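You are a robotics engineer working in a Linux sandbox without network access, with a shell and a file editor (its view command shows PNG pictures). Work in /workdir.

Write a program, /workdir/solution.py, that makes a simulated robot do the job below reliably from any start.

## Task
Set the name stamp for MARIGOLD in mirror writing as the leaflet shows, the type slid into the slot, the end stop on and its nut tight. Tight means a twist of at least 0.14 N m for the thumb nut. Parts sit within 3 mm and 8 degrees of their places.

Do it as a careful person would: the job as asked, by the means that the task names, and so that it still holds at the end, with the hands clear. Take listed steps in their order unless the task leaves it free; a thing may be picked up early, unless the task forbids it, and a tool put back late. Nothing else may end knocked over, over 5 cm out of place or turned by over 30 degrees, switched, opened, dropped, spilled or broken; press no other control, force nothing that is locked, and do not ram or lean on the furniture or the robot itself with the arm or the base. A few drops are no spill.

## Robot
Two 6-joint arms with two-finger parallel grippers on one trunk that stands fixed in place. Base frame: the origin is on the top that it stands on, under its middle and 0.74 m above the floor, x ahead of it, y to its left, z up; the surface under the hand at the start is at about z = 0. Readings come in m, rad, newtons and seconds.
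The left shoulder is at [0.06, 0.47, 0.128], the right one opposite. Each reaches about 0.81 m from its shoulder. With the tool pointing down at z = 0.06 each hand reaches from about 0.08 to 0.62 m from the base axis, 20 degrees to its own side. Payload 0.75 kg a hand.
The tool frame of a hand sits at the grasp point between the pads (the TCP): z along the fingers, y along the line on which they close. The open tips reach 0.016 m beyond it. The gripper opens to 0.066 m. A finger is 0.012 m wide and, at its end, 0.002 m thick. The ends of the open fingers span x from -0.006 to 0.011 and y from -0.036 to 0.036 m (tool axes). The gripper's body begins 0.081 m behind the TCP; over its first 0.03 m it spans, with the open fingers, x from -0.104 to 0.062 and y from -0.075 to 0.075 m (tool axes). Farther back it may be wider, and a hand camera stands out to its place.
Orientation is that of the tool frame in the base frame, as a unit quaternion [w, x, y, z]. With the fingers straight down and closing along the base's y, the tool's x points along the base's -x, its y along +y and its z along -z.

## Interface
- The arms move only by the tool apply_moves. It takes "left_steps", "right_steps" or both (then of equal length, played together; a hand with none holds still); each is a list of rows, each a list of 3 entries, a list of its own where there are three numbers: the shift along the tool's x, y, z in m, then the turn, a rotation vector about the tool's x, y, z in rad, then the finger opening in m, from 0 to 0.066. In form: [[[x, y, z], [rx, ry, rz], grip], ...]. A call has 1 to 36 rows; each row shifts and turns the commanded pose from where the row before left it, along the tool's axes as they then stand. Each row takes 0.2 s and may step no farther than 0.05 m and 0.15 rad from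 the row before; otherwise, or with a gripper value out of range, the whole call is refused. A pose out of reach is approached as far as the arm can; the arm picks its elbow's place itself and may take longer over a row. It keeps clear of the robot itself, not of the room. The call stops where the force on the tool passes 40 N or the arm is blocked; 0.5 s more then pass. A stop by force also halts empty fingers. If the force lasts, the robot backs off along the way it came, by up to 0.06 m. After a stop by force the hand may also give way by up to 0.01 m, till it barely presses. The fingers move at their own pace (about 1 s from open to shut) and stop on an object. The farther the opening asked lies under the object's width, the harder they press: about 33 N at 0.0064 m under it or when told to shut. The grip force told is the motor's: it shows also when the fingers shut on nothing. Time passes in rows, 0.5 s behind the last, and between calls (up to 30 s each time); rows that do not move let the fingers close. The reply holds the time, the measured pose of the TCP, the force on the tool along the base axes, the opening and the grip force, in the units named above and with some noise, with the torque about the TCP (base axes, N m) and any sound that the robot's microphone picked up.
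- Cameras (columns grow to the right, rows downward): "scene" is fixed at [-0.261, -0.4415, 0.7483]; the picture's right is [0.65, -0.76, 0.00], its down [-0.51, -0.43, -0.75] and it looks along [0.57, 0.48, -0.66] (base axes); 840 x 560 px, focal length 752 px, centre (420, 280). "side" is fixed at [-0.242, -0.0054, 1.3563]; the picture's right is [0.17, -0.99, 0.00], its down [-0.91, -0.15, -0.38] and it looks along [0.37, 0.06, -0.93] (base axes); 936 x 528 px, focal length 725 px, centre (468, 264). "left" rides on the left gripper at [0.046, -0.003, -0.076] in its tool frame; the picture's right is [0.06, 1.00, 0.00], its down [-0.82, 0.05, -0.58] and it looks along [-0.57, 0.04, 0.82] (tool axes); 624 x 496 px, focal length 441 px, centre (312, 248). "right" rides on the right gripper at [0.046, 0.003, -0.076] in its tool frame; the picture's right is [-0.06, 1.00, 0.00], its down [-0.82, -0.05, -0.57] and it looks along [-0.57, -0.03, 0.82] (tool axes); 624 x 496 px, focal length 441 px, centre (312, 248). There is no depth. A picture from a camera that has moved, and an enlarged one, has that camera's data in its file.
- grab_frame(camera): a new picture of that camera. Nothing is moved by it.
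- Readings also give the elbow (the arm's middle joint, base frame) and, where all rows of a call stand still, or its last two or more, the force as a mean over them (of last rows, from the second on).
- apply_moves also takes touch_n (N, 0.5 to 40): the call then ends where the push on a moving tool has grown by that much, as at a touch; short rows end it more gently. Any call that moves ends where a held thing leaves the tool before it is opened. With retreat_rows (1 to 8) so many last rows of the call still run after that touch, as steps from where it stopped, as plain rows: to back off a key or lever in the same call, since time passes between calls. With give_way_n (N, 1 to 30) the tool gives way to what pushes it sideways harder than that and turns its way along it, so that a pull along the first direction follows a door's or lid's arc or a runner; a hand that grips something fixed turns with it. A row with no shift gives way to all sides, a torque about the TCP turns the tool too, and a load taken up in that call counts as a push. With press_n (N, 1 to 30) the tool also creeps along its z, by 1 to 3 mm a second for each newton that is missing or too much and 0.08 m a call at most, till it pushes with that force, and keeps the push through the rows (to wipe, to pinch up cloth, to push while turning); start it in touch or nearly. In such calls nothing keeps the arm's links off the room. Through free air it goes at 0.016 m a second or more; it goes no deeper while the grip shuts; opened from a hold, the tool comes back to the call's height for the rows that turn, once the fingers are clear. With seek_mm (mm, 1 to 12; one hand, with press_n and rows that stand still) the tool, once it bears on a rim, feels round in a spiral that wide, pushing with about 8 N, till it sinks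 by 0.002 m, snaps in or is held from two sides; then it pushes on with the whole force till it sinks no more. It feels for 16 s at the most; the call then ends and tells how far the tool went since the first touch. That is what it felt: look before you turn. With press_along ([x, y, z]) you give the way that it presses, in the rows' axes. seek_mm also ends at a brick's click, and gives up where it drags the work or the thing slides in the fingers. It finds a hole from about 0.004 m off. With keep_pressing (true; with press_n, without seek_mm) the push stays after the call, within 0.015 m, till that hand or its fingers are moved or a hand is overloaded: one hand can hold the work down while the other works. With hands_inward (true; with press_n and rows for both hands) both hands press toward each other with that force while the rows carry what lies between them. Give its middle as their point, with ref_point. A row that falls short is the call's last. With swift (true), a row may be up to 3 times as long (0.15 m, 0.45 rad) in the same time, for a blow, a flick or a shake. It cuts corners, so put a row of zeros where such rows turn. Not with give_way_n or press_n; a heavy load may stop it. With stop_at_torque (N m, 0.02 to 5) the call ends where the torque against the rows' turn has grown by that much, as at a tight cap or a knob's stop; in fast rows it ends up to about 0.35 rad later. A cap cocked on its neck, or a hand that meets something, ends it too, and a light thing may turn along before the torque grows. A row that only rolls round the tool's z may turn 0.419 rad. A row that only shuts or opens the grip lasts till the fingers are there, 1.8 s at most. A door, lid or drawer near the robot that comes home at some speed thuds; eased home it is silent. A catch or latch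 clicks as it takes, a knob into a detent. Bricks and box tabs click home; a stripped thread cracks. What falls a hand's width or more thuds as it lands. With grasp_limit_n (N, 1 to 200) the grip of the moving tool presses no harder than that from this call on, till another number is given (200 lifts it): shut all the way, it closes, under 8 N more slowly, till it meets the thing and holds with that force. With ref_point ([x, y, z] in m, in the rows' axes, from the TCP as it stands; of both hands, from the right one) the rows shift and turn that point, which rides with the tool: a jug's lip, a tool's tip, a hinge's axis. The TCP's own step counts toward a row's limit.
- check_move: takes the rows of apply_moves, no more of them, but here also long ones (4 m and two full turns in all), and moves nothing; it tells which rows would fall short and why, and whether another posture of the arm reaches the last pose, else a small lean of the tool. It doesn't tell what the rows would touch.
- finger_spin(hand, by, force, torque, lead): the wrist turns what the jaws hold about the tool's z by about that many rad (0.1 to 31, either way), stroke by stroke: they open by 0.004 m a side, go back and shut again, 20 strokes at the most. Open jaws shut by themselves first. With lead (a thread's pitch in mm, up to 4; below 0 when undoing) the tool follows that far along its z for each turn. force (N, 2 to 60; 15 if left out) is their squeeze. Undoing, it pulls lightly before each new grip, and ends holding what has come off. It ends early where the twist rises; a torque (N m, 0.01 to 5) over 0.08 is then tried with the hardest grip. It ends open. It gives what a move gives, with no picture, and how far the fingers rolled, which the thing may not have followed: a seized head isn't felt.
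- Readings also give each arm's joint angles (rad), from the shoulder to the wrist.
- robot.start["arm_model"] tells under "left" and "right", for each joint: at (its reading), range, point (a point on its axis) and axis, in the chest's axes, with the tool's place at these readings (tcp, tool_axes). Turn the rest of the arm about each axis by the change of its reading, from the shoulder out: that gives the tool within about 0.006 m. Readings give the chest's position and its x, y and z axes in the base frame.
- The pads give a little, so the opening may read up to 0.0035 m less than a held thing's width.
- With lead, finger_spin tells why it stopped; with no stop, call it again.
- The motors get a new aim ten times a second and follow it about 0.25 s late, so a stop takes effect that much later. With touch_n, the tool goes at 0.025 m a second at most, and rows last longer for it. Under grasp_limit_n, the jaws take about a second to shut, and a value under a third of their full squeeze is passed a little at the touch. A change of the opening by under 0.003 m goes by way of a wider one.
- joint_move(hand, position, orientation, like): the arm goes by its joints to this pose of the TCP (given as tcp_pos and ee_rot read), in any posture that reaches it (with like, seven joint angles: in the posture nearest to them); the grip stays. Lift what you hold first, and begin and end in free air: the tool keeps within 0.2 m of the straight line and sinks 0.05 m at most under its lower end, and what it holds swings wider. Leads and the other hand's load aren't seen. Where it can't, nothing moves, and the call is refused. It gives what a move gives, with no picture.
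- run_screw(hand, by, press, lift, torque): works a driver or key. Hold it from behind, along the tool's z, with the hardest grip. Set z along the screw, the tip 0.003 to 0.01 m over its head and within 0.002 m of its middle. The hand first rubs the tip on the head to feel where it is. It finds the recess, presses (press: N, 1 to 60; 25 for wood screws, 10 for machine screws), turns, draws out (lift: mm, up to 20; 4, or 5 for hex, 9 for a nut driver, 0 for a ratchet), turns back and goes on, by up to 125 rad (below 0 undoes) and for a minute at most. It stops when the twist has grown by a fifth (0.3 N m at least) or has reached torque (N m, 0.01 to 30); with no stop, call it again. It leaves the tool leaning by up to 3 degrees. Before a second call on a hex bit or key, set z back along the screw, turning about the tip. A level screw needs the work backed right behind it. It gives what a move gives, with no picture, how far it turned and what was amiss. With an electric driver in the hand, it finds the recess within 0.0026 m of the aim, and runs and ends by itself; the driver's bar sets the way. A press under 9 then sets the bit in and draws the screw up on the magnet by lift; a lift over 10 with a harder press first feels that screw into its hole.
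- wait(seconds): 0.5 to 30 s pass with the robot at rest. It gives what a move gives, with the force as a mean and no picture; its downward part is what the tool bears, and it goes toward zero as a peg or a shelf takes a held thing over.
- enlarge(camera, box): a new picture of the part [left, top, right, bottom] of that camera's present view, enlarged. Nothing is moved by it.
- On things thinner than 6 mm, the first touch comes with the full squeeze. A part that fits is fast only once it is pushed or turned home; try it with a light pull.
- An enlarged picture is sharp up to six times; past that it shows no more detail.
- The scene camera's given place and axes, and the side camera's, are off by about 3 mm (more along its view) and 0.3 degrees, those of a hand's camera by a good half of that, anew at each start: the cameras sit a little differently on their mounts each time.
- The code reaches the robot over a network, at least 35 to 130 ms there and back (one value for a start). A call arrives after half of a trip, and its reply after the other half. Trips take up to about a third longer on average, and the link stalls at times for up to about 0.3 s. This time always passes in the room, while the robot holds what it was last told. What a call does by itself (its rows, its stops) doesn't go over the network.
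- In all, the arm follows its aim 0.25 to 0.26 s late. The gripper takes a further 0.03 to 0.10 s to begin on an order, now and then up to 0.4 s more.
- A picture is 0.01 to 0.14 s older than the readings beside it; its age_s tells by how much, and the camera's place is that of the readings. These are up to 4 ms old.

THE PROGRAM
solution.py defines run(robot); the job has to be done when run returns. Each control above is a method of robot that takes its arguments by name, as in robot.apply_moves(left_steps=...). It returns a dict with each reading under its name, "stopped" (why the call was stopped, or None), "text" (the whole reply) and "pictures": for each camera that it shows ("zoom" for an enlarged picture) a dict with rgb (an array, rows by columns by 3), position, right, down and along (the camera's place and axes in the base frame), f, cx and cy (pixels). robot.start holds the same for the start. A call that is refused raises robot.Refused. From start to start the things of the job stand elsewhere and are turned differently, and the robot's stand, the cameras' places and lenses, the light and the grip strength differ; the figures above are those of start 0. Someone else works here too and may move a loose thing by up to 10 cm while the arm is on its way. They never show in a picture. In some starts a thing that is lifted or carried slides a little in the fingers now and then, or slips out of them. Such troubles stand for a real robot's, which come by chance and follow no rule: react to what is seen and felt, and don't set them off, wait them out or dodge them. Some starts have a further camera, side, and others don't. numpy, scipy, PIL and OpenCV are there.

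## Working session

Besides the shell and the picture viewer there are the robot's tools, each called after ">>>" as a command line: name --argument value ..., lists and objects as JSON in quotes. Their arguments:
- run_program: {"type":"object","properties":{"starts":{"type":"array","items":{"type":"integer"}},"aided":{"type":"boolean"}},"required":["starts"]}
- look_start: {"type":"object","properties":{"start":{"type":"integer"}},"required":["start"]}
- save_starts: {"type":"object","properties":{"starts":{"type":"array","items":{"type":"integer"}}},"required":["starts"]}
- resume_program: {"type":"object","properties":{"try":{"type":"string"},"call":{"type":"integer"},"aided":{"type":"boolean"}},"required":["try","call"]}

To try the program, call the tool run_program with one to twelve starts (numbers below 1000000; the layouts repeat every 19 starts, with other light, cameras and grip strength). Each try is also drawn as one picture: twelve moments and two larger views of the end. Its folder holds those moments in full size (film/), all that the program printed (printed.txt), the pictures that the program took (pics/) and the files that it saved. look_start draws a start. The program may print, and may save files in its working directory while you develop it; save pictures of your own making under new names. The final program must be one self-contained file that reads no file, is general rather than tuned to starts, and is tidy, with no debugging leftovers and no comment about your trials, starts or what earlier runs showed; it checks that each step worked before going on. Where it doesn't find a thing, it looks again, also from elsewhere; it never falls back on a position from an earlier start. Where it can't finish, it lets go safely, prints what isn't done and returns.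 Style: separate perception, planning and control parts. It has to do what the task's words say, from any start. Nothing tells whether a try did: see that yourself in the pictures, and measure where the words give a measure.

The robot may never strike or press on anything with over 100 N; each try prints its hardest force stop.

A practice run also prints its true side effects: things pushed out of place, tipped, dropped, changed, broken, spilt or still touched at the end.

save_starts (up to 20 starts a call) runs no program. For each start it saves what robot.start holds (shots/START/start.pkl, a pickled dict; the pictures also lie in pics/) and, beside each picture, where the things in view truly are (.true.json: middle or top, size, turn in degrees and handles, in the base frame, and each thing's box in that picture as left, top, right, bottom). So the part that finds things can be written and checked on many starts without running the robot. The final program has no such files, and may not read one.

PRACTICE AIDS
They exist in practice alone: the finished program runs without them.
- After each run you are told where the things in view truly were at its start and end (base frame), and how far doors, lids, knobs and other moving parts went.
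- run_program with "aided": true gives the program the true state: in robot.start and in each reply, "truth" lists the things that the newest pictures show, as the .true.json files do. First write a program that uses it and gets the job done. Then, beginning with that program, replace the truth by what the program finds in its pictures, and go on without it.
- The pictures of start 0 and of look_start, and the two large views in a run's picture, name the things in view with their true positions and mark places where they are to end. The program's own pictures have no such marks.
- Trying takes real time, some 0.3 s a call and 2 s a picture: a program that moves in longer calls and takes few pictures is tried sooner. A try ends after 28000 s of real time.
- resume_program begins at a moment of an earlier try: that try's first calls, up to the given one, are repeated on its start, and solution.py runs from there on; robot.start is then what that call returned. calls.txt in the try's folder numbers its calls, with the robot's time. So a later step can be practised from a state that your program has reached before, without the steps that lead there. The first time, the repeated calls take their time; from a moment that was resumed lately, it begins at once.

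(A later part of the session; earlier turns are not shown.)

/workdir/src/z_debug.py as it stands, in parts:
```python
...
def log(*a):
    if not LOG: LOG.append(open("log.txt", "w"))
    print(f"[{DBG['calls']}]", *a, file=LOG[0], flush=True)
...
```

>>> run_program --starts '[0,1,3,6,7,10,13,17]'

```text
start 0: the program ran to its end; ended at 2410 s after 921 calls; force stops 0; side effects: none; picture: runs/018_start0/film.png
truly, at the start (base frame, m): blank spacer middle [0.176, -0.006, 0.011], turned -104.0 degrees; letter d type middle [0.152, -0.106, 0.013], turned -126.0 degrees; letter l type middle [0.251, 0.119, 0.013], turned -24.0 degrees; letter o type middle [0.259, -0.099, 0.013], turned 166.0 degrees; letter g type middle [0.136, 0.27, 0.013], turned -177.0 degrees; letter i type middle [0.231, -0.293, 0.013], turned 77.0 degrees; letter r type middle [0.49, 0.054, 0.013], turned -137.0 degrees; letter a type middle [0.225, 0.007, 0.013], turned -72.0 degrees; letter m type middle [0.262, 0.169, 0.013], turned 163.0 degrees; blank spacer middle [0.232, -0.196, 0.011], turned -49.0 degrees; end stop middle [0.106, 0.061, 0.01], turned 135.0 degrees; thumb nut middle [0.184, 0.145, 0.007], turned 27.0 degrees; letter n type middle [0.39, -0.24, 0.013], turned -94.0 degrees; type holder middle [0.335, 0.02, 0.021], turned -90.0 degrees; letter e type middle [0.39, 0.28, 0.013], turned -87.0 degrees; knurled nut middle [0.43, -0.45, 0.005], turned -90.0 degrees
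truly, at the end (base frame, m): blank spacer middle [0.334, 0.124, 0.031], turned 90.0 degrees; letter d type middle [0.335, 0.11, 0.033], turned -90.0 degrees; letter l type middle [0.335, 0.094, 0.033], turned -90.0 degrees; letter o type middle [0.335, 0.078, 0.033], turned 90.0 degrees; letter g type middle [0.335, 0.06, 0.033], turned -90.0 degrees; letter i type middle [0.335, 0.045, 0.033], turned 90.0 degrees; letter r type middle [0.335, 0.032, 0.033], turned -90.0 degrees; letter a type middle [0.335, 0.015, 0.033], turned -90.0 degrees; letter m type middle [0.335, -0.005, 0.033], turned -90.0 degrees; blank spacer middle [0.335, -0.021, 0.031], turned 90.0 degrees; end stop middle [0.118, 0.085, 0.013], turned 145.0 degrees; thumb nut middle [0.184, 0.145, 0.007], turned 27.0 degrees; buckle middle [0.225, -0.448, 0.016], turned -90.0 degrees; letter e type middle [0.39, 0.28, 0.013], turned -87.0 degrees; leaflet middle [0.526, 0.329, 0.133], turned -91.0 degrees; knurled nut middle [0.43, -0.45, 0.005], turned -90.0 degrees
Stopped, as the end stop was not found. Not done: putting on the end stop, tightening the nut.

start 1: the program ran to its end; ended at 1739 s after 915 calls; force stops 0; side effects: none; picture: runs/018_start1/film.png
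truly, at the start (base frame, m): blank spacer middle [0.075, 0.187, 0.011], turned 60.0 degrees; letter d type middle [0.078, 0.037, 0.013], turned 163.0 degrees; letter l type middle [0.154, 0.028, 0.013], turned 112.0 degrees; letter o type middle [0.151, -0.046, 0.013], turned 22.0 degrees; letter g type middle [0.293, 0.329, 0.013], turned 17.0 degrees; letter i type middle [0.181, -0.188, 0.013], turned 77.0 degrees; letter r type middle [0.165, 0.17, 0.013], turned -124.0 degrees; letter a type middle [0.359, 0.034, 0.013], turned 41.0 degrees; letter m type middle [0.137, 0.118, 0.013], turned -132.0 degrees; blank spacer middle [0.215, 0.032, 0.011], turned -24.0 degrees; end stop middle [0.362, -0.082, 0.01], turned -126.0 degrees; thumb nut middle [0.218, 0.302, 0.007], turned -7.0 degrees; pattern card middle [0.504, -0.5, 0.076], turned -90.0 degrees; knurled nut middle [0.38, -0.47, 0.005], turned -90.0 degrees; knurled nut middle [0.38, -0.4, 0.005], turned -90.0 degrees; collar strap middle [0.295, -0.652, 0.022], turned -90.0 degrees
truly, at the end (base frame, m): blank spacer middle [0.284, 0.029, 0.031], turned 90.0 degrees; letter d type middle [0.285, 0.16, 0.033], turned -90.0 degrees; letter l type middle [0.284, 0.144, 0.033], turned -90.0 degrees; letter o type middle [0.284, 0.128, 0.033], turned 90.0 degrees; letter g type middle [0.284, 0.11, 0.033], turned -90.0 degrees; letter i type middle [0.284, 0.095, 0.033], turned 90.0 degrees; letter r type middle [0.284, 0.082, 0.033], turned -90.0 degrees; letter a type middle [0.284, 0.065, 0.033], turned -90.0 degrees; letter m type middle [0.284, 0.045, 0.033], turned -90.0 degrees; blank spacer middle [0.285, 0.174, 0.031], turned -90.0 degrees; end stop middle [0.284, -0.013, 0.029], turned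 -90.0 degrees; thumb nut middle [0.285, -0.033, 0.032], turned -178.0 degrees; letter e type middle [0.34, 0.33, 0.013], turned -87.0 degrees; leaflet middle [0.503, 0.418, 0.133], turned -84.0 degrees; knurled nut middle [0.38, -0.4, 0.005], turned -90.0 degrees; knurled nut middle [0.38, -0.47, 0.005], turned -90.0 degrees
The stamp is set for MARIGOLD, the end stop is on and its nut is tight.

start 3: the program ran to its end; ended at 1438 s after 785 calls; force stops 1, the hardest at 40 N; side effects: none; picture: runs/018_start3/film.png
truly, at the start (base frame, m): blank spacer middle [0.134, 0.039, 0.011], turned 20.0 degrees; letter d type middle [0.144, -0.228, 0.013], turned 176.0 degrees; letter l type middle [0.232, 0.146, 0.013], turned 150.0 degrees; letter o type middle [0.256, -0.166, 0.013], turned 14.0 degrees; letter g type middle [0.223, -0.048, 0.013], turned -173.0 degrees; letter i type middle [0.081, -0.101, 0.013], turned -11.0 degrees; letter r type middle [0.246, 0.03, 0.013], turned -26.0 degrees; letter a type middle [0.193, -0.114, 0.013], turned 117.0 degrees; letter m type middle [0.131, 0.124, 0.013], turned -131.0 degrees; blank spacer middle [0.393, 0.094, 0.011], turned 49.0 degrees; end stop middle [0.144, 0.306, 0.01], turned -155.0 degrees; thumb nut middle [0.292, 0.258, 0.007], turned -77.0 degrees; type holder middle [0.335, 0.02, 0.021], turned -90.0 degrees; pattern card middle [0.511, -0.137, 0.076], turned -99.0 degrees; letter n type middle [0.39, -0.24, 0.013], turned -94.0 degrees; letter e type middle [0.39, 0.28, 0.013], turned -87.0 degrees
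truly, at the end (base frame, m): blank spacer middle [0.335, 0.124, 0.031], turned 90.0 degrees; letter d type middle [0.336, 0.11, 0.033], turned -90.0 degrees; letter l type middle [0.336, 0.094, 0.033], turned -90.0 degrees; letter o type middle [0.335, 0.077, 0.033], turned -90.0 degrees; letter g type middle [0.335, 0.059, 0.033], turned -90.0 degrees; letter i type middle [0.335, 0.045, 0.033], turned 90.0 degrees; letter r type middle [0.335, 0.032, 0.033], turned -90.0 degrees; letter a type middle [0.335, 0.015, 0.033], turned -90.0 degrees; letter m type middle [0.335, -0.005, 0.033], turned -90.0 degrees; blank spacer middle [0.335, -0.022, 0.031], turned -90.0 degrees; end stop middle [0.335, -0.062, 0.029], turned -90.0 degrees; thumb nut middle [0.335, -0.083, 0.032], turned -86.0 degrees; buckle middle [0.225, -0.448, 0.016], turned -90.0 degrees; letter e type middle [0.39, 0.28, 0.013], turned -87.0 degrees; knurled nut middle [0.43, -0.45, 0.005], turned -90.0 degrees; leaflet middle [0.537, 0.359, 0.133], turned -94.0 degrees
The stamp is set for MARIGOLD, the end stop is on and its nut is tight.

start 6: the program ran to its end; ended at 2832 s after 1659 calls; force stops 0; side effects: none; picture: runs/018_start6/film.png
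truly, at the start (base frame, m): blank spacer middle [0.405, 0.356, 0.011], turned 45.0 degrees; letter d type middle [0.431, -0.145, 0.013], turned -113.0 degrees; letter l type middle [0.232, 0.201, 0.013], turned 153.0 degrees; letter o type middle [0.251, -0.118, 0.013], turned 88.0 degrees; letter g type middle [0.168, -0.067, 0.013], turned -35.0 degrees; letter i type middle [0.171, 0.051, 0.013], turned 33.0 degrees; letter r type middle [0.263, 0.285, 0.013], turned -74.0 degrees; letter a type middle [0.287, -0.256, 0.013], turned -55.0 degrees; letter m type middle [0.228, 0.039, 0.013], turned 12.0 degrees; blank spacer middle [0.432, -0.076, 0.011], turned 96.0 degrees; end stop middle [0.21, 0.118, 0.01], turned -108.0 degrees; thumb nut middle [0.274, 0.223, 0.007], turned -48.0 degrees; type holder middle [0.335, 0.02, 0.021], turned -90.0 degrees; letter n type middle [0.39, -0.24, 0.013], turned -94.0 degrees; pattern card middle [0.573, -0.151, 0.076], turned -96.0 degrees; letter e type middle [0.39, 0.28, 0.013], turned -87.0 degrees
truly, at the end (base frame, m): blank spacer middle [0.222, -0.043, 0.011], turned 90.0 degrees; letter d type middle [0.431, -0.145, 0.013], turned -113.0 degrees; letter l type middle [0.232, 0.201, 0.013], turned 153.0 degrees; letter o type middle [0.251, -0.118, 0.013], turned 88.0 degrees; letter g type middle [0.168, -0.067, 0.013], turned -35.0 degrees; letter i type middle [0.171, 0.051, 0.013], turned 33.0 degrees; letter r type middle [0.263, 0.285, 0.013], turned -74.0 degrees; letter a type middle [0.287, -0.256, 0.013], turned -55.0 degrees; letter m type middle [0.228, 0.039, 0.013], turned 12.0 degrees; blank spacer middle [0.343, -0.068, 0.031], turned 0.0 degrees; end stop middle [0.21, 0.118, 0.01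], turned -108.0 degrees; thumb nut middle [0.274, 0.223, 0.007], turned -48.0 degrees; buckle middle [0.225, -0.448, 0.016], turned -90.0 degrees; letter e type middle [0.39, 0.28, 0.013], turned -87.0 degrees; knurled nut middle [0.43, -0.45, 0.005], turned -90.0 degrees; lead ring middle [0.225, -0.512, 0.016], turned -90.0 degrees
Stopped, as it failed again and again. Not done: setting the blank, setting the letter D, setting the letter L, setting the letter O, setting the letter G, setting the letter I, setting the letter R, setting the letter A, setting the letter M, setting the blank, putting on the end stop, tightening the nut.

start 7: the program ran to its end; ended at 1519 s after 723 calls; force stops 0; side effects: none; picture: runs/018_start7/film.png
truly, at the start (base frame, m): blank spacer middle [0.201, 0.205, 0.011], turned -160.0 degrees; letter d type middle [0.381, -0.024, 0.013], turned -140.0 degrees; letter l type middle [0.141, 0.087, 0.013], turned -77.0 degrees; letter o type middle [0.203, -0.075, 0.013], turned 150.0 degrees; letter g type middle [0.376, 0.055, 0.013], turned -154.0 degrees; letter i type middle [0.084, 0.113, 0.013], turned -69.0 degrees; letter r type middle [0.196, 0.039, 0.013], turned 16.0 degrees; letter a type middle [0.239, -0.251, 0.013], turned -58.0 degrees; letter m type middle [0.143, 0.022, 0.013], turned -104.0 degrees; blank spacer middle [0.381, -0.142, 0.011], turned 156.0 degrees; end stop middle [0.151, -0.187, 0.01], turned 16.0 degrees; thumb nut middle [0.369, -0.1, 0.007], turned -68.0 degrees; letter n type middle [0.34, -0.24, 0.013], turned -94.0 degrees; pattern card middle [0.484, -0.13, 0.076], turned -90.0 degrees; type holder middle [0.285, 0.02, 0.021], turned -90.0 degrees;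 letter e type middle [0.34, 0.28, 0.013], turned -87.0 degrees
truly, at the end (base frame, m): blank spacer middle [0.285, 0.124, 0.031], turned -90.0 degrees; letter d type middle [0.285, 0.109, 0.033], turned -90.0 degrees; letter l type middle [0.285, 0.094, 0.033], turned -90.0 degrees; letter o type middle [0.284, 0.077, 0.033], turned -90.0 degrees; letter g type middle [0.285, 0.059, 0.033], turned -90.0 degrees; letter i type middle [0.285, 0.045, 0.033], turned -90.0 degrees; letter r type middle [0.285, 0.031, 0.033], turned -90.0 degrees; letter a type middle [0.285, 0.014, 0.033], turned -90.0 degrees; letter m type middle [0.285, -0.005, 0.033], turned -90.0 degrees; blank spacer middle [0.285, -0.022, 0.031], turned 90.0 degrees; end stop middle [0.285, -0.064, 0.03], turned -90.0 degrees; thumb nut middle [0.285, -0.083, 0.032], turned 93.0 degrees; letter e type middle [0.34, 0.28, 0.013], turned -87.0 degrees; leaflet middle [0.498, 0.304, 0.133], turned -92.0 degrees; knurled nut middle [0.38, -0.45, 0.005], turned -90.0 degrees; letter n type middle [0.34, -0.24, 0.013], turned -94.0 degrees
The stamp is set for MARIGOLD, the end stop is on and its nut is tight.

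start 10: the program ran to its end; ended at 1731 s after 840 calls; force stops 0; side effects: none; picture: runs/018_start10/film.png
truly, at the start (base frame, m): blank spacer middle [0.195, -0.031, 0.011], turned 48.0 degrees; letter d type middle [0.267, 0.147, 0.013], turned -37.0 degrees; letter l type middle [0.235, 0.298, 0.013], turned 157.0 degrees; letter o type middle [0.168, -0.221, 0.013], turned 127.0 degrees; letter g type middle [0.217, 0.16, 0.013], turned 72.0 degrees; letter i type middle [0.267, -0.125, 0.013], turned -72.0 degrees; letter r type middle [0.314, 0.241, 0.013], turned -166.0 degrees; letter a type middle [0.367, -0.187, 0.013], turned -102.0 degrees; letter m type middle [0.191, 0.285, 0.013], turned -107.0 degrees; blank spacer middle [0.158, -0.08, 0.011], turned 101.0 degrees; end stop middle [0.133, -0.331, 0.01], turned -121.0 degrees; thumb nut middle [0.41, -0.085, 0.007], turned 122.0 degrees; type holder middle [0.335, 0.02, 0.021], turned -90.0 degrees; letter n type middle [0.39, -0.24, 0.013], turned -94.0 degrees; letter e type middle [0.39, 0.28, 0.013], turned -87.0 degrees; pattern card middle [0.552, -0.148, 0.076], turned -86.0 degrees
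truly, at the end (base frame, m): blank spacer middle [0.335, -0.022, 0.031], turned 90.0 degrees; letter d type middle [0.335, 0.109, 0.033], turned -90.0 degrees; letter l type middle [0.335, 0.094, 0.033], turned -90.0 degrees; letter o type middle [0.335, 0.077, 0.033], turned -90.0 degrees; letter g type middle [0.334, 0.059, 0.033], turned -90.0 degrees; letter i type middle [0.335, 0.045, 0.033], turned 90.0 degrees; letter r type middle [0.334, 0.031, 0.033], turned -90.0 degrees; letter a type middle [0.335, 0.014, 0.033], turned -90.0 degrees; letter m type middle [0.334, -0.005, 0.033], turned -90.0 degrees; blank spacer middle [0.335, 0.124, 0.031], turned 90.0 degrees; end stop middle [0.335, -0.064, 0.029], turned -90.0 degrees; thumb nut middle [0.335, -0.083, 0.032], turned -177.0 degrees; buckle middle [0.225, -0.448, 0.016], turned -90.0 degrees; letter e type middle [0.39, 0.28, 0.013], turned -87.0 degrees; leaflet middle [0.543, 0.358, 0.133], turned -82.0 degrees; knurled nut middle [0.43, -0.45, 0.005], turned -90.0 degrees
The stamp is set for MARIGOLD, the end stop is on and its nut is tight.

start 13: the program ran to its end; ended at 1326 s after 738 calls; force stops 0; side effects: none; picture: runs/018_start13/film.png
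truly, at the start (base frame, m): blank spacer middle [0.207, 0.119, 0.011], turned -106.0 degrees; letter d type middle [0.128, 0.003, 0.013], turned 133.0 degrees; letter l type middle [0.349, 0.436, 0.013], turned -72.0 degrees; letter o type middle [0.236, -0.153, 0.013], turned -130.0 degrees; letter g type middle [0.347, 0.338, 0.013], turned 44.0 degrees; letter i type middle [0.312, -0.084, 0.013], turned 129.0 degrees; letter r type middle [0.017, 0.222, 0.013], turned 113.0 degrees; letter a type middle [0.096, -0.047, 0.013], turned -22.0 degrees; letter m type middle [0.424, 0.193, 0.013], turned -88.0 degrees; blank spacer middle [0.34, -0.187, 0.011], turned -152.0 degrees; end stop middle [0.224, 0.355, 0.01], turned 21.0 degrees; thumb nut middle [0.162, 0.121, 0.007], turned 83.0 degrees; letter n type middle [0.39, -0.14, 0.013], turned -94.0 degrees; type holder middle [0.335, 0.12, 0.021], turned -90.0 degrees; pattern card middle [0.56, -0.043, 0.076], turned -73.0 degrees; letter e type middle [0.39, 0.38, 0.013], turned -87.0 degrees
truly, at the end (base frame, m): blank spacer middle [0.334, 0.224, 0.031], turned 90.0 degrees; letter d type middle [0.334, 0.21, 0.033], turned -90.0 degrees; letter l type middle [0.334, 0.194, 0.033], turned -90.0 degrees; letter o type middle [0.334, 0.178, 0.033], turned -90.0 degrees; letter g type middle [0.335, 0.159, 0.033], turned -90.0 degrees; letter i type middle [0.334, 0.145, 0.033], turned -90.0 degrees; letter r type middle [0.334, 0.132, 0.033], turned -90.0 degrees; letter a type middle [0.334, 0.115, 0.033], turned -90.0 degrees; letter m type middle [0.334, 0.095, 0.033], turned -90.0 degrees; blank spacer middle [0.334, 0.079, 0.031], turned -90.0 degrees; end stop middle [0.335, 0.036, 0.029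], turned -90.0 degrees; thumb nut middle [0.335, 0.017, 0.032], turned 42.0 degrees; letter e type middle [0.39, 0.38, 0.013], turned -87.0 degrees; lead ring middle [0.225, -0.412, 0.016], turned -90.0 degrees; buckle middle [0.225, -0.348, 0.016], turned -90.0 degrees; cover tab middle [0.253, -0.49, 0.016], turned -90.0 degrees
The stamp is set for MARIGOLD, the end stop is on and its nut is tight.

start 17: the program ran to its end; ended at 2723 s after 1127 calls; force stops 0; side effects: none; picture: runs/018_start17/film.png
truly, at the start (base frame, m): blank spacer middle [0.228, 0.056, 0.011], turned 21.0 degrees; letter d type middle [0.075, -0.053, 0.013], turned 172.0 degrees; letter l type middle [0.127, 0.066, 0.013], turned -142.0 degrees; letter o type middle [0.288, -0.299, 0.013], turned -131.0 degrees; letter g type middle [0.359, 0.332, 0.013], turned -28.0 degrees; letter i type middle [0.446, 0.03, 0.013], turned 127.0 degrees; letter r type middle [0.341, 0.246, 0.013], turned -114.0 degrees; letter a type middle [0.341, -0.177, 0.013], turned -149.0 degrees; letter m type middle [0.241, -0.103, 0.013], turned 37.0 degrees; blank spacer middle [0.153, -0.044, 0.011], turned 54.0 degrees; end stop middle [0.236, 0.245, 0.01], turned -177.0 degrees; thumb nut middle [0.445, 0.094, 0.007], turned 39.0 degrees; type holder middle [0.335, 0.02, 0.021], turned -90.0 degrees; letter n type middle [0.39, -0.24, 0.013], turned -94.0 degrees; letter e type middle [0.39, 0.28, 0.013], turned -87.0 degrees; pattern card middle [0.568, -0.079, 0.076], turned -81.0 degrees
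truly, at the end (base frame, m): blank spacer middle [0.336, -0.021, 0.031], turned 90.0 degrees; letter d type middle [0.335, 0.11, 0.033], turned -90.0 degrees; letter l type middle [0.335, 0.094, 0.033], turned -90.0 degrees; letter o type middle [0.335, 0.078, 0.033], turned 90.0 degrees; letter g type middle [0.335, 0.06, 0.033], turned -90.0 degrees; letter i type middle [0.335, 0.045, 0.033], turned -90.0 degrees; letter r type middle [0.335, 0.032, 0.033], turned -90.0 degrees; letter a type middle [0.335, 0.015, 0.033], turned -90.0 degrees; letter m type middle [0.335, -0.005, 0.033], turned -90.0 degrees; blank spacer middle [0.335, 0.124, 0.031], turned -90.0 degrees; end stop middle [0.412, -0.042, 0.013], turned -104.0 degrees; thumb nut middle [0.445, 0.094, 0.007], turned 39.0 degrees; buckle middle [0.225, -0.448, 0.016], turned -90.0 degrees; letter e type middle [0.39, 0.28, 0.013], turned -87.0 degrees; knurled nut middle [0.43, -0.45, 0.005], turned -90.0 degrees; lead ring middle [0.225, -0.512, 0.016], turned -90.0 degrees
Stopped, as the end stop could not be taken. Not done: putting on the end stop, tightening the nut.
```

```bash
cd /workdir; cat > dev/drops.sh <<'E'
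#!/bin/bash
# dev/drops.sh run-folder : condensed story of drops
grep -E 'FORCED|left the tool; |LOOK FOR|fallen\?|now known|FALLEN|FAILED|MISHAP|put down|STEP' $1/log.txt | grep -v 'MISHAP in send stopped' | grep -v 'forced drop' | sed -E "s/\['p([0-9]+)'[^]]*\]/p\1/; s/ \| .*//; s/array//g; s/  +/ /g" | awk '/STEP/{s=$0; next} s{print s; s=""} {print}' | cut -c1-${2:-170}
E
chmod +x dev/drops.sh; for s in 1 3 7 10 13; do echo == $s; dev/drops.sh runs/018_start$s | grep -v 'now known' ; done | cut -c1-150
```

```text
== 1
[65] STEP set_type 0
[76] FORCED DROP blank [286. 4.9 47.8] holder frame [67.3 -9.6 47.8]
[83] LOOK FOR blank [285.8 4.7 79.1] 130
[111] fallen? blank p045 at [340.9 31.2 10. ] leaning False 4s 0.42 [327.4 30. 39.4] up [-0. 1. -0.2]
[117] fallen? blank p048 at [295.6 17.3 30. ] leaning False 4s 0.59 [308.5 -11.2 35.8] up [-0. -0. 1.]
[124] fallen? blank p051 at [295.8 -37.7 30. ] leaning False 6s 0.64 [309.3 -12. 35.7] up [ 0. -0. 1.]
[131] fallen? blank p054 at [295.4 72.3 30. ] leaning False 10s 0.48 [328.3 35.5 28.6] up [-0. 0. -1.]
[137] fallen? blank p057 at [295.2 127.3 30. ] leaning False 7s 0.47 [326.3 151.6 28.5] up [-0. 0. -1.]
[143] fallen? blank p060 at [295. 182.3 30. ] leaning False 6s 0.45 [285.1 187.3 40.3] up [ 0. 1. -0.3]
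[143] fallen? blank p045 at [340.9 31.2 10. ] leaning True 30s 0.46 [330.6 23.6 31.3] up [-0.2 -0.4 -0.9]
[143] fallen? blank p048 at [295.6 17.3 30. ] leaning True 41s 0.77 [306.1 -11.4 34.4] up [-0. 1. 0.1]
[143] take blank at [295.7 -10.6 33. ] 86 right tilt -70 x [0. 0.3] cross open 29 cost 5.6 goal [ 212.2 -100. ] FALLEN [-0. 1. 0.1] -> [0. 0.2 1. ]
[153] put down [ 212.2 -100. 2.7] -90
[160] LOOK FOR blank [ 210. -100. 13.] 130
[174] fallen? blank p072 at [ 213.1 -100. 10.5] leaning False 4s 0.88 [ 212.2 -100.1 10.7] up [ 0. -0. 1.]
[246] STEP set_type 2
[256] FORCED DROP letter L [222.8 4.7 45.4] holder frame [ 67.4 -72.1 45.4]
[263] LOOK FOR letter L [223.1 2.7 74.5] 130
[278] fallen? letter L p106 at [202. -23.2 10. ] leaning False 4s 0.86 [202.2 -24.2 11.3] up [ 0. -1. -0.2]
[278] take letter L at [212.5 -18.5 13.8] 119 right tilt -70 x [-0. -0.3] cross open 38 cost 5.6 goal [ 207.8 -101.3] FALLEN [ 0. -1. -0.2] -> [ 0. -0
[288] put down [ 207.8 -101.3 2.7] -60
[295] LOOK FOR letter L [ 210. -100. 14.5] 130
[309] fallen? letter L p118 at [204.9 -99.2 12. ] leaning False 4s 0.93 [206.8 -99.3 12.2] up [0. 0. 1.]
[338] STEP set_type 3
[348] FORCED DROP letter O [238. -22.1 42. ] holder frame [ 94.2 -56.7 42. ]
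[355] LOOK FOR letter O [239.9 -23.9 78.3] 130
[370] fallen? letter O p138 at [224.6 -28.4 12. ] leaning False 10s 0.92 [225.3 -28.9 12.2] up [ 0. -0. 1.]
[425] STEP set_type 5
[437] FORCED DROP letter I [ 220.3 -130.6 51.3] holder frame [202.8 -74.5 51.3]
[444] LOOK FOR letter I [ 221.6 -131.9 83.2] 130
[458] fallen? letter I p167 at [ 195.1 -143.7 10. ] leaning False 6s 0.87 [ 194.3 -143.1 5.4] up [-1. -0. -0.]
[458] take letter I at [ 189.3 -132.2 5.4] 142 right tilt -50 x [-0.6 0. ] open 42 cost 4.0 goal [190. 0.] FALLEN [-1. -0. -0.] -> [0. 0. 1.]
[468] put down [190. 0. 0.] 90
[475] LOOK FOR letter I [190. 0. 12.1] 130
[493] fallen? letter I p180 at [187. -0.4 12. ] leaning False 3s 0.94 [187. -0.8 12.1] up [ 0. -0. 1.]
[549] STEP set_type 7
[559] FORCED DROP letter A [345.1 24.7 46.6] holder frame [47.4 50.7 46.6]
[566] LOOK FOR letter A [345.4 26.3 77.9] 130
[582] fallen? letter A p210 at [345.7 27.8 12.1] leaning False 5s 0.83 [345.1 28.1 12.3] up [-0. 0. 1.]
[668] STEP put_stop
[680] put down [170. 0. 0.] -90
[698] FORCED DROP end stop [241.8 -10.9 59. ] holder frame [ 82.9 -52.6 59. ]
[705] LOOK FOR end stop [243.9 -11.1 91.9] 130
[722] fallen? end stop p256 at [141.9 -22.2 8.8] leaning False 6s 0.89 [141.9 -23.3 9.1] up [-0. 0. 1.]
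[753] STEP tighten_nut
[765] FORCED DROP thumb nut [277.6 212. 70.1] holder frame [-139.8 -16.3 70.1]
[772] LOOK FOR thumb nut [276.4 208.3 95.7] 130
[785] fallen? thumb nut p276 at [302.2 352.8 6.3] leaning False 3s 0.85 [301.4 353.6 6.3] up [0. 0. 1.]
== 3
[99] STEP set_type 1
[110] FORCED DROP letter D [ 169.4 -177. 60.4] holder frame [ 196.5 -170.4 60.4]
[117] LOOK FOR letter D [ 169.6 -181.4 95.1] 130
[137] fallen? letter D p054 at [ 161.8 -157.1 10. ] leaning False 6s 0.85 [ 161.4 -154.8 8.7] up [-1. 0. -0.]
[137] take letter D at [ 164.8 -166.4 9. ] -88 left tilt -55 x [-0.6 0. ] open 35 cost 5.4 goal [170. 0.] FALLEN [-1. 0. -0.] -> [0. 0. 1.]
[149] put down [170. 0. 0.] -120
[156] LOOK FOR letter D [170. 0. 12.1] 130
[175] fallen? letter D p067 at [172.2 1.6 12. ] leaning False 7s 0.91 [171.6 1.8 12.1] up [-0. 0. 1.]
[204] STEP set_type 2
[217] FORCED DROP letter L [278.4 74.7 47. ] holder frame [-55.4 -62.3 47. ]
[224] LOOK FOR letter L [279.3 72.5 83.9] 130
[236] fallen? letter L p086 at [291.4 62. 12. ] leaning False 4s 0.88 [291.7 62.3 12.1] up [-0. -0. 1.]
[482] STEP set_type 9
[492] put down [190. 0. 0.] 90
[528] STEP put_stop
[544] FORCED DROP end stop [272.8 125.9 83.4] holder frame [-106.7 -68.2 83.4]
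[551] LOOK FOR end stop [270.7 130. 112.5] 130
[565] fallen? end stop p187 at [239.5 125.6 8.9] leaning False 12s 0.90 [239.3 125.9 9. ] up [0. 0. 1.]
[609] STEP tighten_nut
[622] put down [190. 0. 0.] -90
[640] FORCED DROP thumb nut [255.4 -31.2 47.6] holder frame [ 50.2 -85.4 47.6]
[647] LOOK FOR thumb nut [254.9 -32.3 74.3] 130
[663] fallen? thumb nut p217 at [254.6 -0.1 10. ] leaning False 4s 0.76 [253.5 -0.8 9.5] up [-1. 0. -0.]
[663] take thumb nut at [255.4 -6.8 9.5] -74 left tilt -60 x [-0.5 0. ] open 44 cost 4.3 goal [190. 1.3] FALLEN [-1. 0. -0.] -> [-0.2 0. 1. ]
[679] put down [190. 1.3 2. ] -90
[686] LOOK FOR thumb nut [190. 0. 8.1] 130
[706] fallen? thumb nut p230 at [190.3 1.4 6.3] leaning False 4s 0.90 [190.4 1.7 6.3] up [-0. 0. 1.]
== 7
[173] STEP set_type 3
[183] FORCED DROP letter O [257.8 -57.8 46.6] holder frame [ 75.4 -24.3 46.6]
[190] LOOK FOR letter O [256.9 -57.3 80.8] 130
[214] fallen? letter O p078 at [193.4 -59.1 10. ] leaning False 3s 0.80 [192.7 -59.6 9.6] up [-1. 0. -0.]
[214] take letter O at [180.9 -57.5 9.8] 165 right tilt -55 x [-0.6 0. ] open 42 cost 4.4 goal [130. -60.] FALLEN [-1. 0. -0.] -> [0. 0. 1.]
[224] put down [130. -60. 0.] 120
[231] LOOK FOR letter O [130. -60. 12.1] 130
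[246] fallen? letter O p090 at [131.6 -62.3 12. ] leaning False 5s 0.91 [131.3 -62.3 12.1] up [-0. 0. 1.]
[348] STEP set_type 6
[358] FORCED DROP letter R [249.6 -10.6 45.7] holder frame [ 29. -32.4 45.7]
[365] LOOK FOR letter R [251.3 -10.7 80.3] 130
[381] fallen? letter R p134 at [192.6 -70.3 10. ] leaning False 6s 0.81 [193.1 -68.6 11.4] up [ 0. -1. -0.2]
[381] take letter R at [185.8 -77.9 13.8] -38 left tilt 60 x [0. 0.5] cross open 40 cost 6.6 goal [167.8 81.2] FALLEN [ 0. -1. -0.2] -> [ 0. -0.2 1. ]
[393] put down [167.8 81.2 2.7] -120
[400] LOOK FOR letter R [170. 80. 14.5] 130
[417] fallen? letter R p146 at [169.5 81.8 12. ] leaning False 10s 0.91 [168.8 81. 12.1] up [-0. 0. 1.]
[529] STEP put_stop
[539] FORCED DROP end stop [268.9 -76.3 57. ] holder frame [ 94.3 -14. 57. ]
[546] LOOK FOR end stop [270.3 -76.2 88. ] 130
[562] fallen? end stop p196 at [ 209.9 -101.6 10. ] leaning False 9s 0.86 [ 209. -102.9 4. ] up [-0.2 0. -1. ]
[562] take end stop at [ 209.6 -105. 12.5] -77 right tilt -20 x [-0.9 0. ] open 43 cost 21.3 goal [134.3 52.5] FALLEN [-0.2 0. -1. ] -> [ 1. 0. -0.2]
[572] put down [134.3 52.5 36.7] 120
[579] LOOK FOR end stop [130. 60. 34.9] 130
[597] fallen? end stop p209 at [158.2 12.5 8.8] leaning False 6s 0.88 [158.2 12.2 9. ] up [-0. 0. 1.]
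[617] STEP tighten_nut
[629] FORCED DROP thumb nut [286.3 -85.8 56.6] holder frame [103.9 3.4 56.6]
[636] LOOK FOR thumb nut [287.4 -86.7 87.1] 130
[650] fallen? thumb nut p228 at [283. -91.7 30. ] leaning False 4s 0.65 [282.7 -84.5 31.3] up [-0. -0. -1.]
[657] fallen? thumb nut p231 at [ 414.9 -139.1 10. ] leaning False 4s 0.47 [ 424.1 -146.2 9.4] up [-1. 0. 0.]
[663] fallen? thumb nut p234 at [426. -77.3 10. ] leaning False 3s 0.63 [425.5 -60.3 9.5] up [-1. -0. 0.]
[669] fallen? thumb nut p237 at [423.2 -47. 10. ] leaning False 3s 0.61 [425.3 -33.4 9.5] up [-1. -0. 0.]
[675] fallen? thumb nut p240 at [282.9 -36.7 30. ] leaning False 4s 0.82 [283. -85.5 31.4] up [0. 0. 1.]
== 10
[152] STEP set_type 3
[163] FORCED DROP letter O [ 210.6 -154.9 45.3] holder frame [ 176.2 -128. 45.3]
[170] LOOK FOR letter O [ 210.1 -157.1 77.5] 130
[194] fallen? letter O p072 at [ 195.9 -158.4 12. ] leaning False 7s 0.93 [ 195.9 -157.9 12.1] up [-0. -0. 1.]
[251] STEP set_type 5
[262] FORCED DROP letter I [305.5 -82.3 57.6] holder frame [103.2 -32.3 57.6]
[269] LOOK FOR letter I [306.6 -82.3 90.8] 130
[283] fallen? letter I p103 at [384.6 -30.9 10. ] leaning False 11s 0.33 [372.9 -12.4 38.5] up [ 0. -1. -0.2]
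[289] fallen? letter I p106 at [337.7 -89.2 30. ] leaning False 9s 0.91 [302.6 -96.7 30.1] up [ 0. -0. 1.]
[289] take letter I at [302.7 -96.8 18. ] 28 right tilt 0 x [ 1. -0.] open 42 cost 0.3 goal [190. 40.] FALLEN [ 0. -0. 1.] -> [0. 0. 1.]
[299] put down [190. 40. 0.] 90
[307] LOOK FOR letter I [190. 40. 12.] 130
[325] fallen? letter I p119 at [190.3 41. 12. ] leaning False 9s 0.91 [189.3 41.4 12.1] up [-0. 0. 1.]
[409] STEP set_type 8
[409] LOOK FOR letter M [337.1 20.9 15.8] 700
[457] fallen? letter M p170 at [193.4 285.2 12. ] leaning False 7s 0.90 [193.4 285.3 12.1] up [0. 0. 1.]
[483] STEP set_type 9
[494] FORCED DROP blank [329.7 -47.8 48.6] holder frame [68.6 -7.5 48.6]
[501] LOOK FOR blank [329.7 -46.3 79.4] 130
[517] fallen? blank p191 at [392.4 -41. 10. ] leaning False 11s 0.75 [396.2 -40.1 11.3] up [ 0. 1. -0.2]
[517] take blank at [406.3 -39. 13.9] -84 right tilt -65 x [-0. -0.4] cross open 36 cost 14.3 goal [195.1 8.8] FALLEN [ 0. 1. -0.2] -> [ 0. 1. -0.3]
[528] put down [195.1 8.8 13.9] -30
[535] LOOK FOR blank [190. 0. 11.2] 130
[553] fallen? blank p204 at [195.6 0.3 10. ] leaning False 6s 0.78 [191.1 2.8 11.3] up [ 0. 1. -0.2]
[553] take blank at [196.3 11.6 13.9] -31 right tilt -70 x [0. 0.3] cross open 36 cost 5.5 goal [171.9 -61.1] FALLEN [ 0. 1. -0.2] -> [0. 0.2 1. ]
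[564] put down [171.9 -61.1 2.7] -120
[571] LOOK FOR blank [170. -60. 13.] 130
[585] fallen? blank p216 at [171.6 -59.5 10.5] leaning False 5s 0.86 [171.5 -59.5 10.6] up [ 0. -0. 1.]
[613] STEP put_stop
[625] put down [190. 0. 0.] -90
[642] FORCED DROP end stop [293.5 -39.9 79.1] holder frame [ 60.5 -43.7 79.1]
[649] LOOK FOR end stop [293.9 -42.7 103.5] 130
[665] fallen? end stop p242 at [197. -80. 8.8] leaning False 7s 0.84 [197.2 -82.1 3.8] up [-0.3 0. -1. ]
[665] take end stop at [197.4 -79.9 12.3] 84 left tilt -25 x [-0.9 0. ] open 50 cost 18.4 goal [194.3 7.5] FALLEN [-0.3 0. -1. ] -> [ 1. 0. -0.2]
[677] put down [194.3 7.5 36.7] -120
[684] LOOK FOR end stop [190. 0. 34.9] 130
[703] fallen? end stop p255 at [212.6 45.3 8.8] leaning False 5s 0.90 [212.4 45.8 8.9] up [-0. 0. 1.]
[731] STEP tighten_nut
[745] FORCED DROP thumb nut [394.2 -85. 44.4] holder frame [105.6 57. 44.4]
[752] LOOK FOR thumb nut [397.1 -87.1 69.2] 130
[765] fallen? thumb nut p274 at [394.6 -93.1 6.3] leaning False 3s 0.89 [394.2 -91.7 6.3] up [ 0. -0. 1.]
== 13
[298] STEP set_type 7
[308] FORCED DROP letter A [162. -35.6 40.3] holder frame [ 155.3 -171.7 40.3]
[315] LOOK FOR letter A [158.9 -35.8 74.2] 130
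[334] fallen? letter A p116 at [206.4 -29.1 10. ] leaning False 7s 0.82 [205.1 -28.7 11.4] up [-0. -1. -0.2]
[334] take letter A at [196.9 -20.3 13.9] -136 right tilt -70 x [-0. -0.3] cross open 42 cost 5.9 goal [167.8 -61.3] FALLEN [-0. -1. -0.2] -> [ 0. -0.
[344] put down [167.8 -61.3 2.7] -60
[351] LOOK FOR letter A [170. -60. 14.5] 130
[365] fallen? letter A p128 at [167.1 -61.7 12. ] leaning False 12s 0.94 [166.8 -61.7 12.1] up [-0. 0. 1.]
[421] STEP set_type 9
[432] FORCED DROP blank [352.7 -88.5 55.5] holder frame [209.5 18.4 55.5]
[439] LOOK FOR blank [351.4 -88.6 86.1] 130
[454] fallen? blank p157 at [370.1 -95. 10. ] leaning False 13s 0.79 [370.9 -95.5 6.1] up [-1. 0. -0.]
[454] take blank at [361.2 -91.5 6.2] 100 right tilt -65 x [-0.4 0. ] open 26 cost 9.8 goal [191.1 -1.9] FALLEN [-1. 0. -0.] -> [-0.2 0. 1. ]
[471] put down [191.1 -1.9 1.2] 120
[478] LOOK FOR blank [190. 0. 11.5] 130
[496] fallen? blank p170 at [192.6 0.4 10.5] leaning False 5s 0.84 [192.9 0.8 10.6] up [0. 0. 1.]
[522] STEP put_stop
[534] FORCED DROP end stop [282.8 278.3 65.9] holder frame [-157.7 -49.2 65.9]
[541] LOOK FOR end stop [283.3 277.6 87.7] 130
[558] fallen? end stop p191 at [282.9 271.7 8.9] leaning False 7s 0.87 [282.7 271.3 9. ] up [0. 0. 1.]
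[590] STEP tighten_nut
[601] FORCED DROP thumb nut [285.3 31.1 56.9] holder frame [ 89.5 -48.1 56.9]
[608] LOOK FOR thumb nut [283.4 29.2 87.4] 130
[627] fallen? thumb nut p213 at [234.7 30.8 6.3] leaning False 4s 0.90 [234.8 30.9 6.3] up [0. 0. 1.]
```

```bash
cd /workdir && echo == 0; dev/drops.sh runs/018_start0 | awk '/put_stop/{f=1} f' | head -14 | cut -c1-160; echo == 17; dev/drops.sh runs/018_start17 | awk '/put_stop/{f=1} f' | head -24| cut -c1-160; echo == 6; dev/drops.sh runs/018_start6 | head -40 | cut -c1-160
```

```text
== 0
[603] STEP put_stop
[614] STOPPED apply_moves stopped in row 8 (right hand): the held thing left the tool; the commanded pose is now the measured one
[618] LOOK FOR end stop [136.4 60.5 65.4] 130
[635] fallen? end stop p227 at [133.7 67. 10. ] leaning False 8s 0.69 [117. 83.7 13.4] up [ 0. 1. -0.]
[635] fallen? end stop p227 at [133.7 67. 10. ] leaning True 23s 0.58 [118.2 85.7 14.4] up [0. 1. 0.2]
[635] now known []
[635] LOOK FOR end stop [333.1 17.2 15.8] 700
[684] fallen? end stop p250 at [376.8 66.9 10. ] leaning False 6s 0.43 [347.5 69. 57.4] up [ 0. -1. 0.]
[690] fallen? end stop p253 at [333. 17.2 30. ] leaning False 6s 0.51 [337.4 40.1 48. ] up [-0.3 -0. -1. ]
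[696] fallen? end stop p256 at [333.2 72.2 30. ] leaning False 6s 0.56 [344.4 64.3 48.1] up [-0.3 -0. -1. ]
[703] fallen? end stop p259 at [332.8 -37.8 30. ] leaning False 7s 0.50 [359.4 -60.2 28.8] up [-0.3 0. -1. ]
[710] fallen? end stop p262 at [443.5 132.5 10. ] leaning False 5s 0.54 [436.2 131.2 34.5] up [ 1. 0. -0.]
[716] fallen? end stop p265 at [469.5 111.6 10. ] leaning False 5s 0.49 [459. 129.3 9.1] up [0. 0. 1.]
[723] fallen? end stop p268 at [428.3 172.7 10. ] leaning False 6s 0.71 [434.7 191. 13.6] up [-0. -1. 0.]
== 17
[766] STEP put_stop
[777] FORCED DROP end stop [335.4 -8.9 69.6] holder frame [26.8 -3.9 69.6]
[784] LOOK FOR end stop [337.8 -12.5 100.7] 130
[801] fallen? end stop p276 at [382.4 -41.4 10. ] leaning False 5s 0.54 [376.4 -36.2 30.7] up [-0. -1. 0.1]
[808] fallen? end stop p279 at [414.3 -36.2 10. ] leaning False 6s 0.74 [416. -44.7 13. ] up [-0. -1. -0.]
[808] now known [(([416. , -44.7, 13. ]), ([-0., -1., -0.]))]
[808] LOOK FOR end stop [416. -44.7 13. ] 130
[821] fallen? end stop p285 at [408.7 -51.1 10. ] leaning False 5s 0.72 [416.1 -45. 13.1] up [ 0. -1. -0.]
[827] fallen? end stop p288 at [382.4 -41.4 10. ] leaning False 6s 0.56 [398.2 -55.5 13.1] up [-0. -1. 0.]
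[834] fallen? end stop p291 at [489.6 21.9 10. ] leaning False 6s 0.48 [500.6 12.8 13.2] up [ 0. -1. -0.]
[840] fallen? end stop p294 at [487.5 58.6 10. ] leaning False 5s 0.45 [493.9 52.4 13.2] up [-0. -1. -0.1]
[847] fallen? end stop p297 at [339.2 -37. 30. ] leaning False 5s 0.50 [366.4 -61. 34.3] up [0. 0. 1.]
[853] fallen? end stop p300 at [338.9 -92. 30. ] leaning False 5s 0.66 [417.5 -45.6 13. ] up [-0. -1. 0.]
[860] fallen? end stop p303 at [339.6 18. 30. ] leaning False 8s 0.55 [339.7 20.8 47.7] up [-0.3 -0. -1. ]
[866] fallen? end stop p306 at [340. 73. 30.] leaning False 7s 0.57 [348.2 66.6 49. ] up [-0.3 0. -1. ]
[866] fallen? end stop p285 at [408.7 -51.1 10. ] leaning True 25s 0.50 [415.4 -47.4 18.5] up [ 0.1 -0.9 -0.3]
[866] fallen? end stop p288 at [382.4 -41.4 10. ] leaning True 28s 0.55 [373.2 -69.3 32.4] up [ 0. 0.2 -1. ]
[866] fallen? end stop p291 at [489.6 21.9 10. ] leaning True 22s 0.50 [498.9 43.8 29.2] up [ 0.6 0. -0.8]
[866] fallen? end stop p294 at [487.5 58.6 10. ] leaning True 22s 0.49 [499. 55.4 10. ] up [-0.1 -0.2 -1. ]
[866] fallen? end stop p297 at [339.2 -37. 30. ] leaning True 37s 0.49 [387.4 -50.8 34.3] up [ 0.8 -0.3 -0.6]
[866] now known []
[866] LOOK FOR end stop [339.7 18. 15.8] 700
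[911] fallen? end stop p328 at [382.4 -41.4 10. ] leaning False 10s 0.51 [376. -36.6 30.8] up [-0. 1. 0.1]
[918] fallen? end stop p331 at [416.3 -37.9 10. ] leaning False 9s 0.73 [416.1 -44.6 13.5] up [-0. -1. -0.]
== 6
[69] STEP set_type 0
[79] FORCED DROP blank [342.9 -53.3 46.7] holder frame [72.1 6. 46.7]
[86] LOOK FOR blank [344.7 -52.9 79.8] 130
[108] fallen? blank p044 at [410.7 354.3 10.6] leaning False 3s 0.77 [410.1 353.9 10.7] up [-0. 0. 1.]
[108] now known [(([410.1, 353.9, 10.7]), ([-0., 0., 1.]))]
[160] MISHAP in lower_into the blank doesn't go down into the holder
[162] put down [230. -40. 0.] -90
[169] LOOK FOR blank [230. -40. 10.5] 130
[184] fallen? blank p073 at [228.7 -40.4 10.5] leaning False 7s 0.81 [227.5 -40. 10.6] up [-0. 0. 1.]
[184] now known [(([227.5, -40. , 10.6]), ([-0., 0., 1.]))]
[290] MISHAP in lower_into the blank doesn't go down into the holder
[292] put down [230. -40. 0.] -90
[299] LOOK FOR blank [230. -40. 10.5] 130
[316] fallen? blank p107 at [228.7 -40.9 10.5] leaning False 3s 0.81 [228.4 -40.7 10.6] up [0. 0. 1.]
[316] now known [(([228.4, -40.7, 10.6]), ([0., 0., 1.]))]
[385] MISHAP in lower_into the blank doesn't go down into the holder
[387] put down [230. -40. 0.] 90
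[394] LOOK FOR blank [230. -40. 10.5] 130
[411] fallen? blank p138 at [226.8 -42. 10.5] leaning False 5s 0.81 [226.5 -42.2 10.6] up [-0. -0. 1.]
[411] now known [(([226.5, -42.2, 10.6]), ([-0., -0., 1.]))]
[494] MISHAP in lower_into the blank doesn't go down into the holder
[496] put down [230. -40. 0.] -90
[503] LOOK FOR blank [230. -40. 10.5] 130
[520] fallen? blank p171 at [227.7 -39.5 10.5] leaning False 3s 0.83 [227.4 -40.5 10.6] up [0. 0. 1.]
[520] now known [(([227.4, -40.5, 10.6]), ([0., 0., 1.]))]
[585] MISHAP in lower_into the blank doesn't go down into the holder
[587] put down [230. -40. 0.] 90
[594] LOOK FOR blank [230. -40. 10.5] 130
[611] fallen? blank p202 at [229.2 -41.4 10.5] leaning False 8s 0.83 [229. -42.1 10.6] up [0. 0. 1.]
[611] now known [(([229. , -42.1, 10.6]), ([0., 0., 1.]))]
[687] MISHAP in lower_into the blank doesn't go down into the holder
[689] put down [230. -40. 0.] 90
[696] LOOK FOR blank [230. -40. 10.5] 130
[713] fallen? blank p234 at [228. -41.3 10.5] leaning False 2s 0.82 [228. -41.7 10.5] up [-0. 0. 1.]
[713] now known [(([228. , -41.7, 10.5]), ([-0., 0., 1.]))]
[770] MISHAP in lower_into the blank doesn't go down into the holder
[772] put down [230. -40. 0.] -91
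[779] LOOK FOR blank [230. -40. 10.5] 130
[796] fallen? blank p267 at [229.3 -39.8 10.5] leaning False 3s 0.82 [229. -39.8 10.5] up [-0. 0. 1.]
[796] now known [(([229. , -39.8, 10.5]), ([-0., 0., 1.]))]
```

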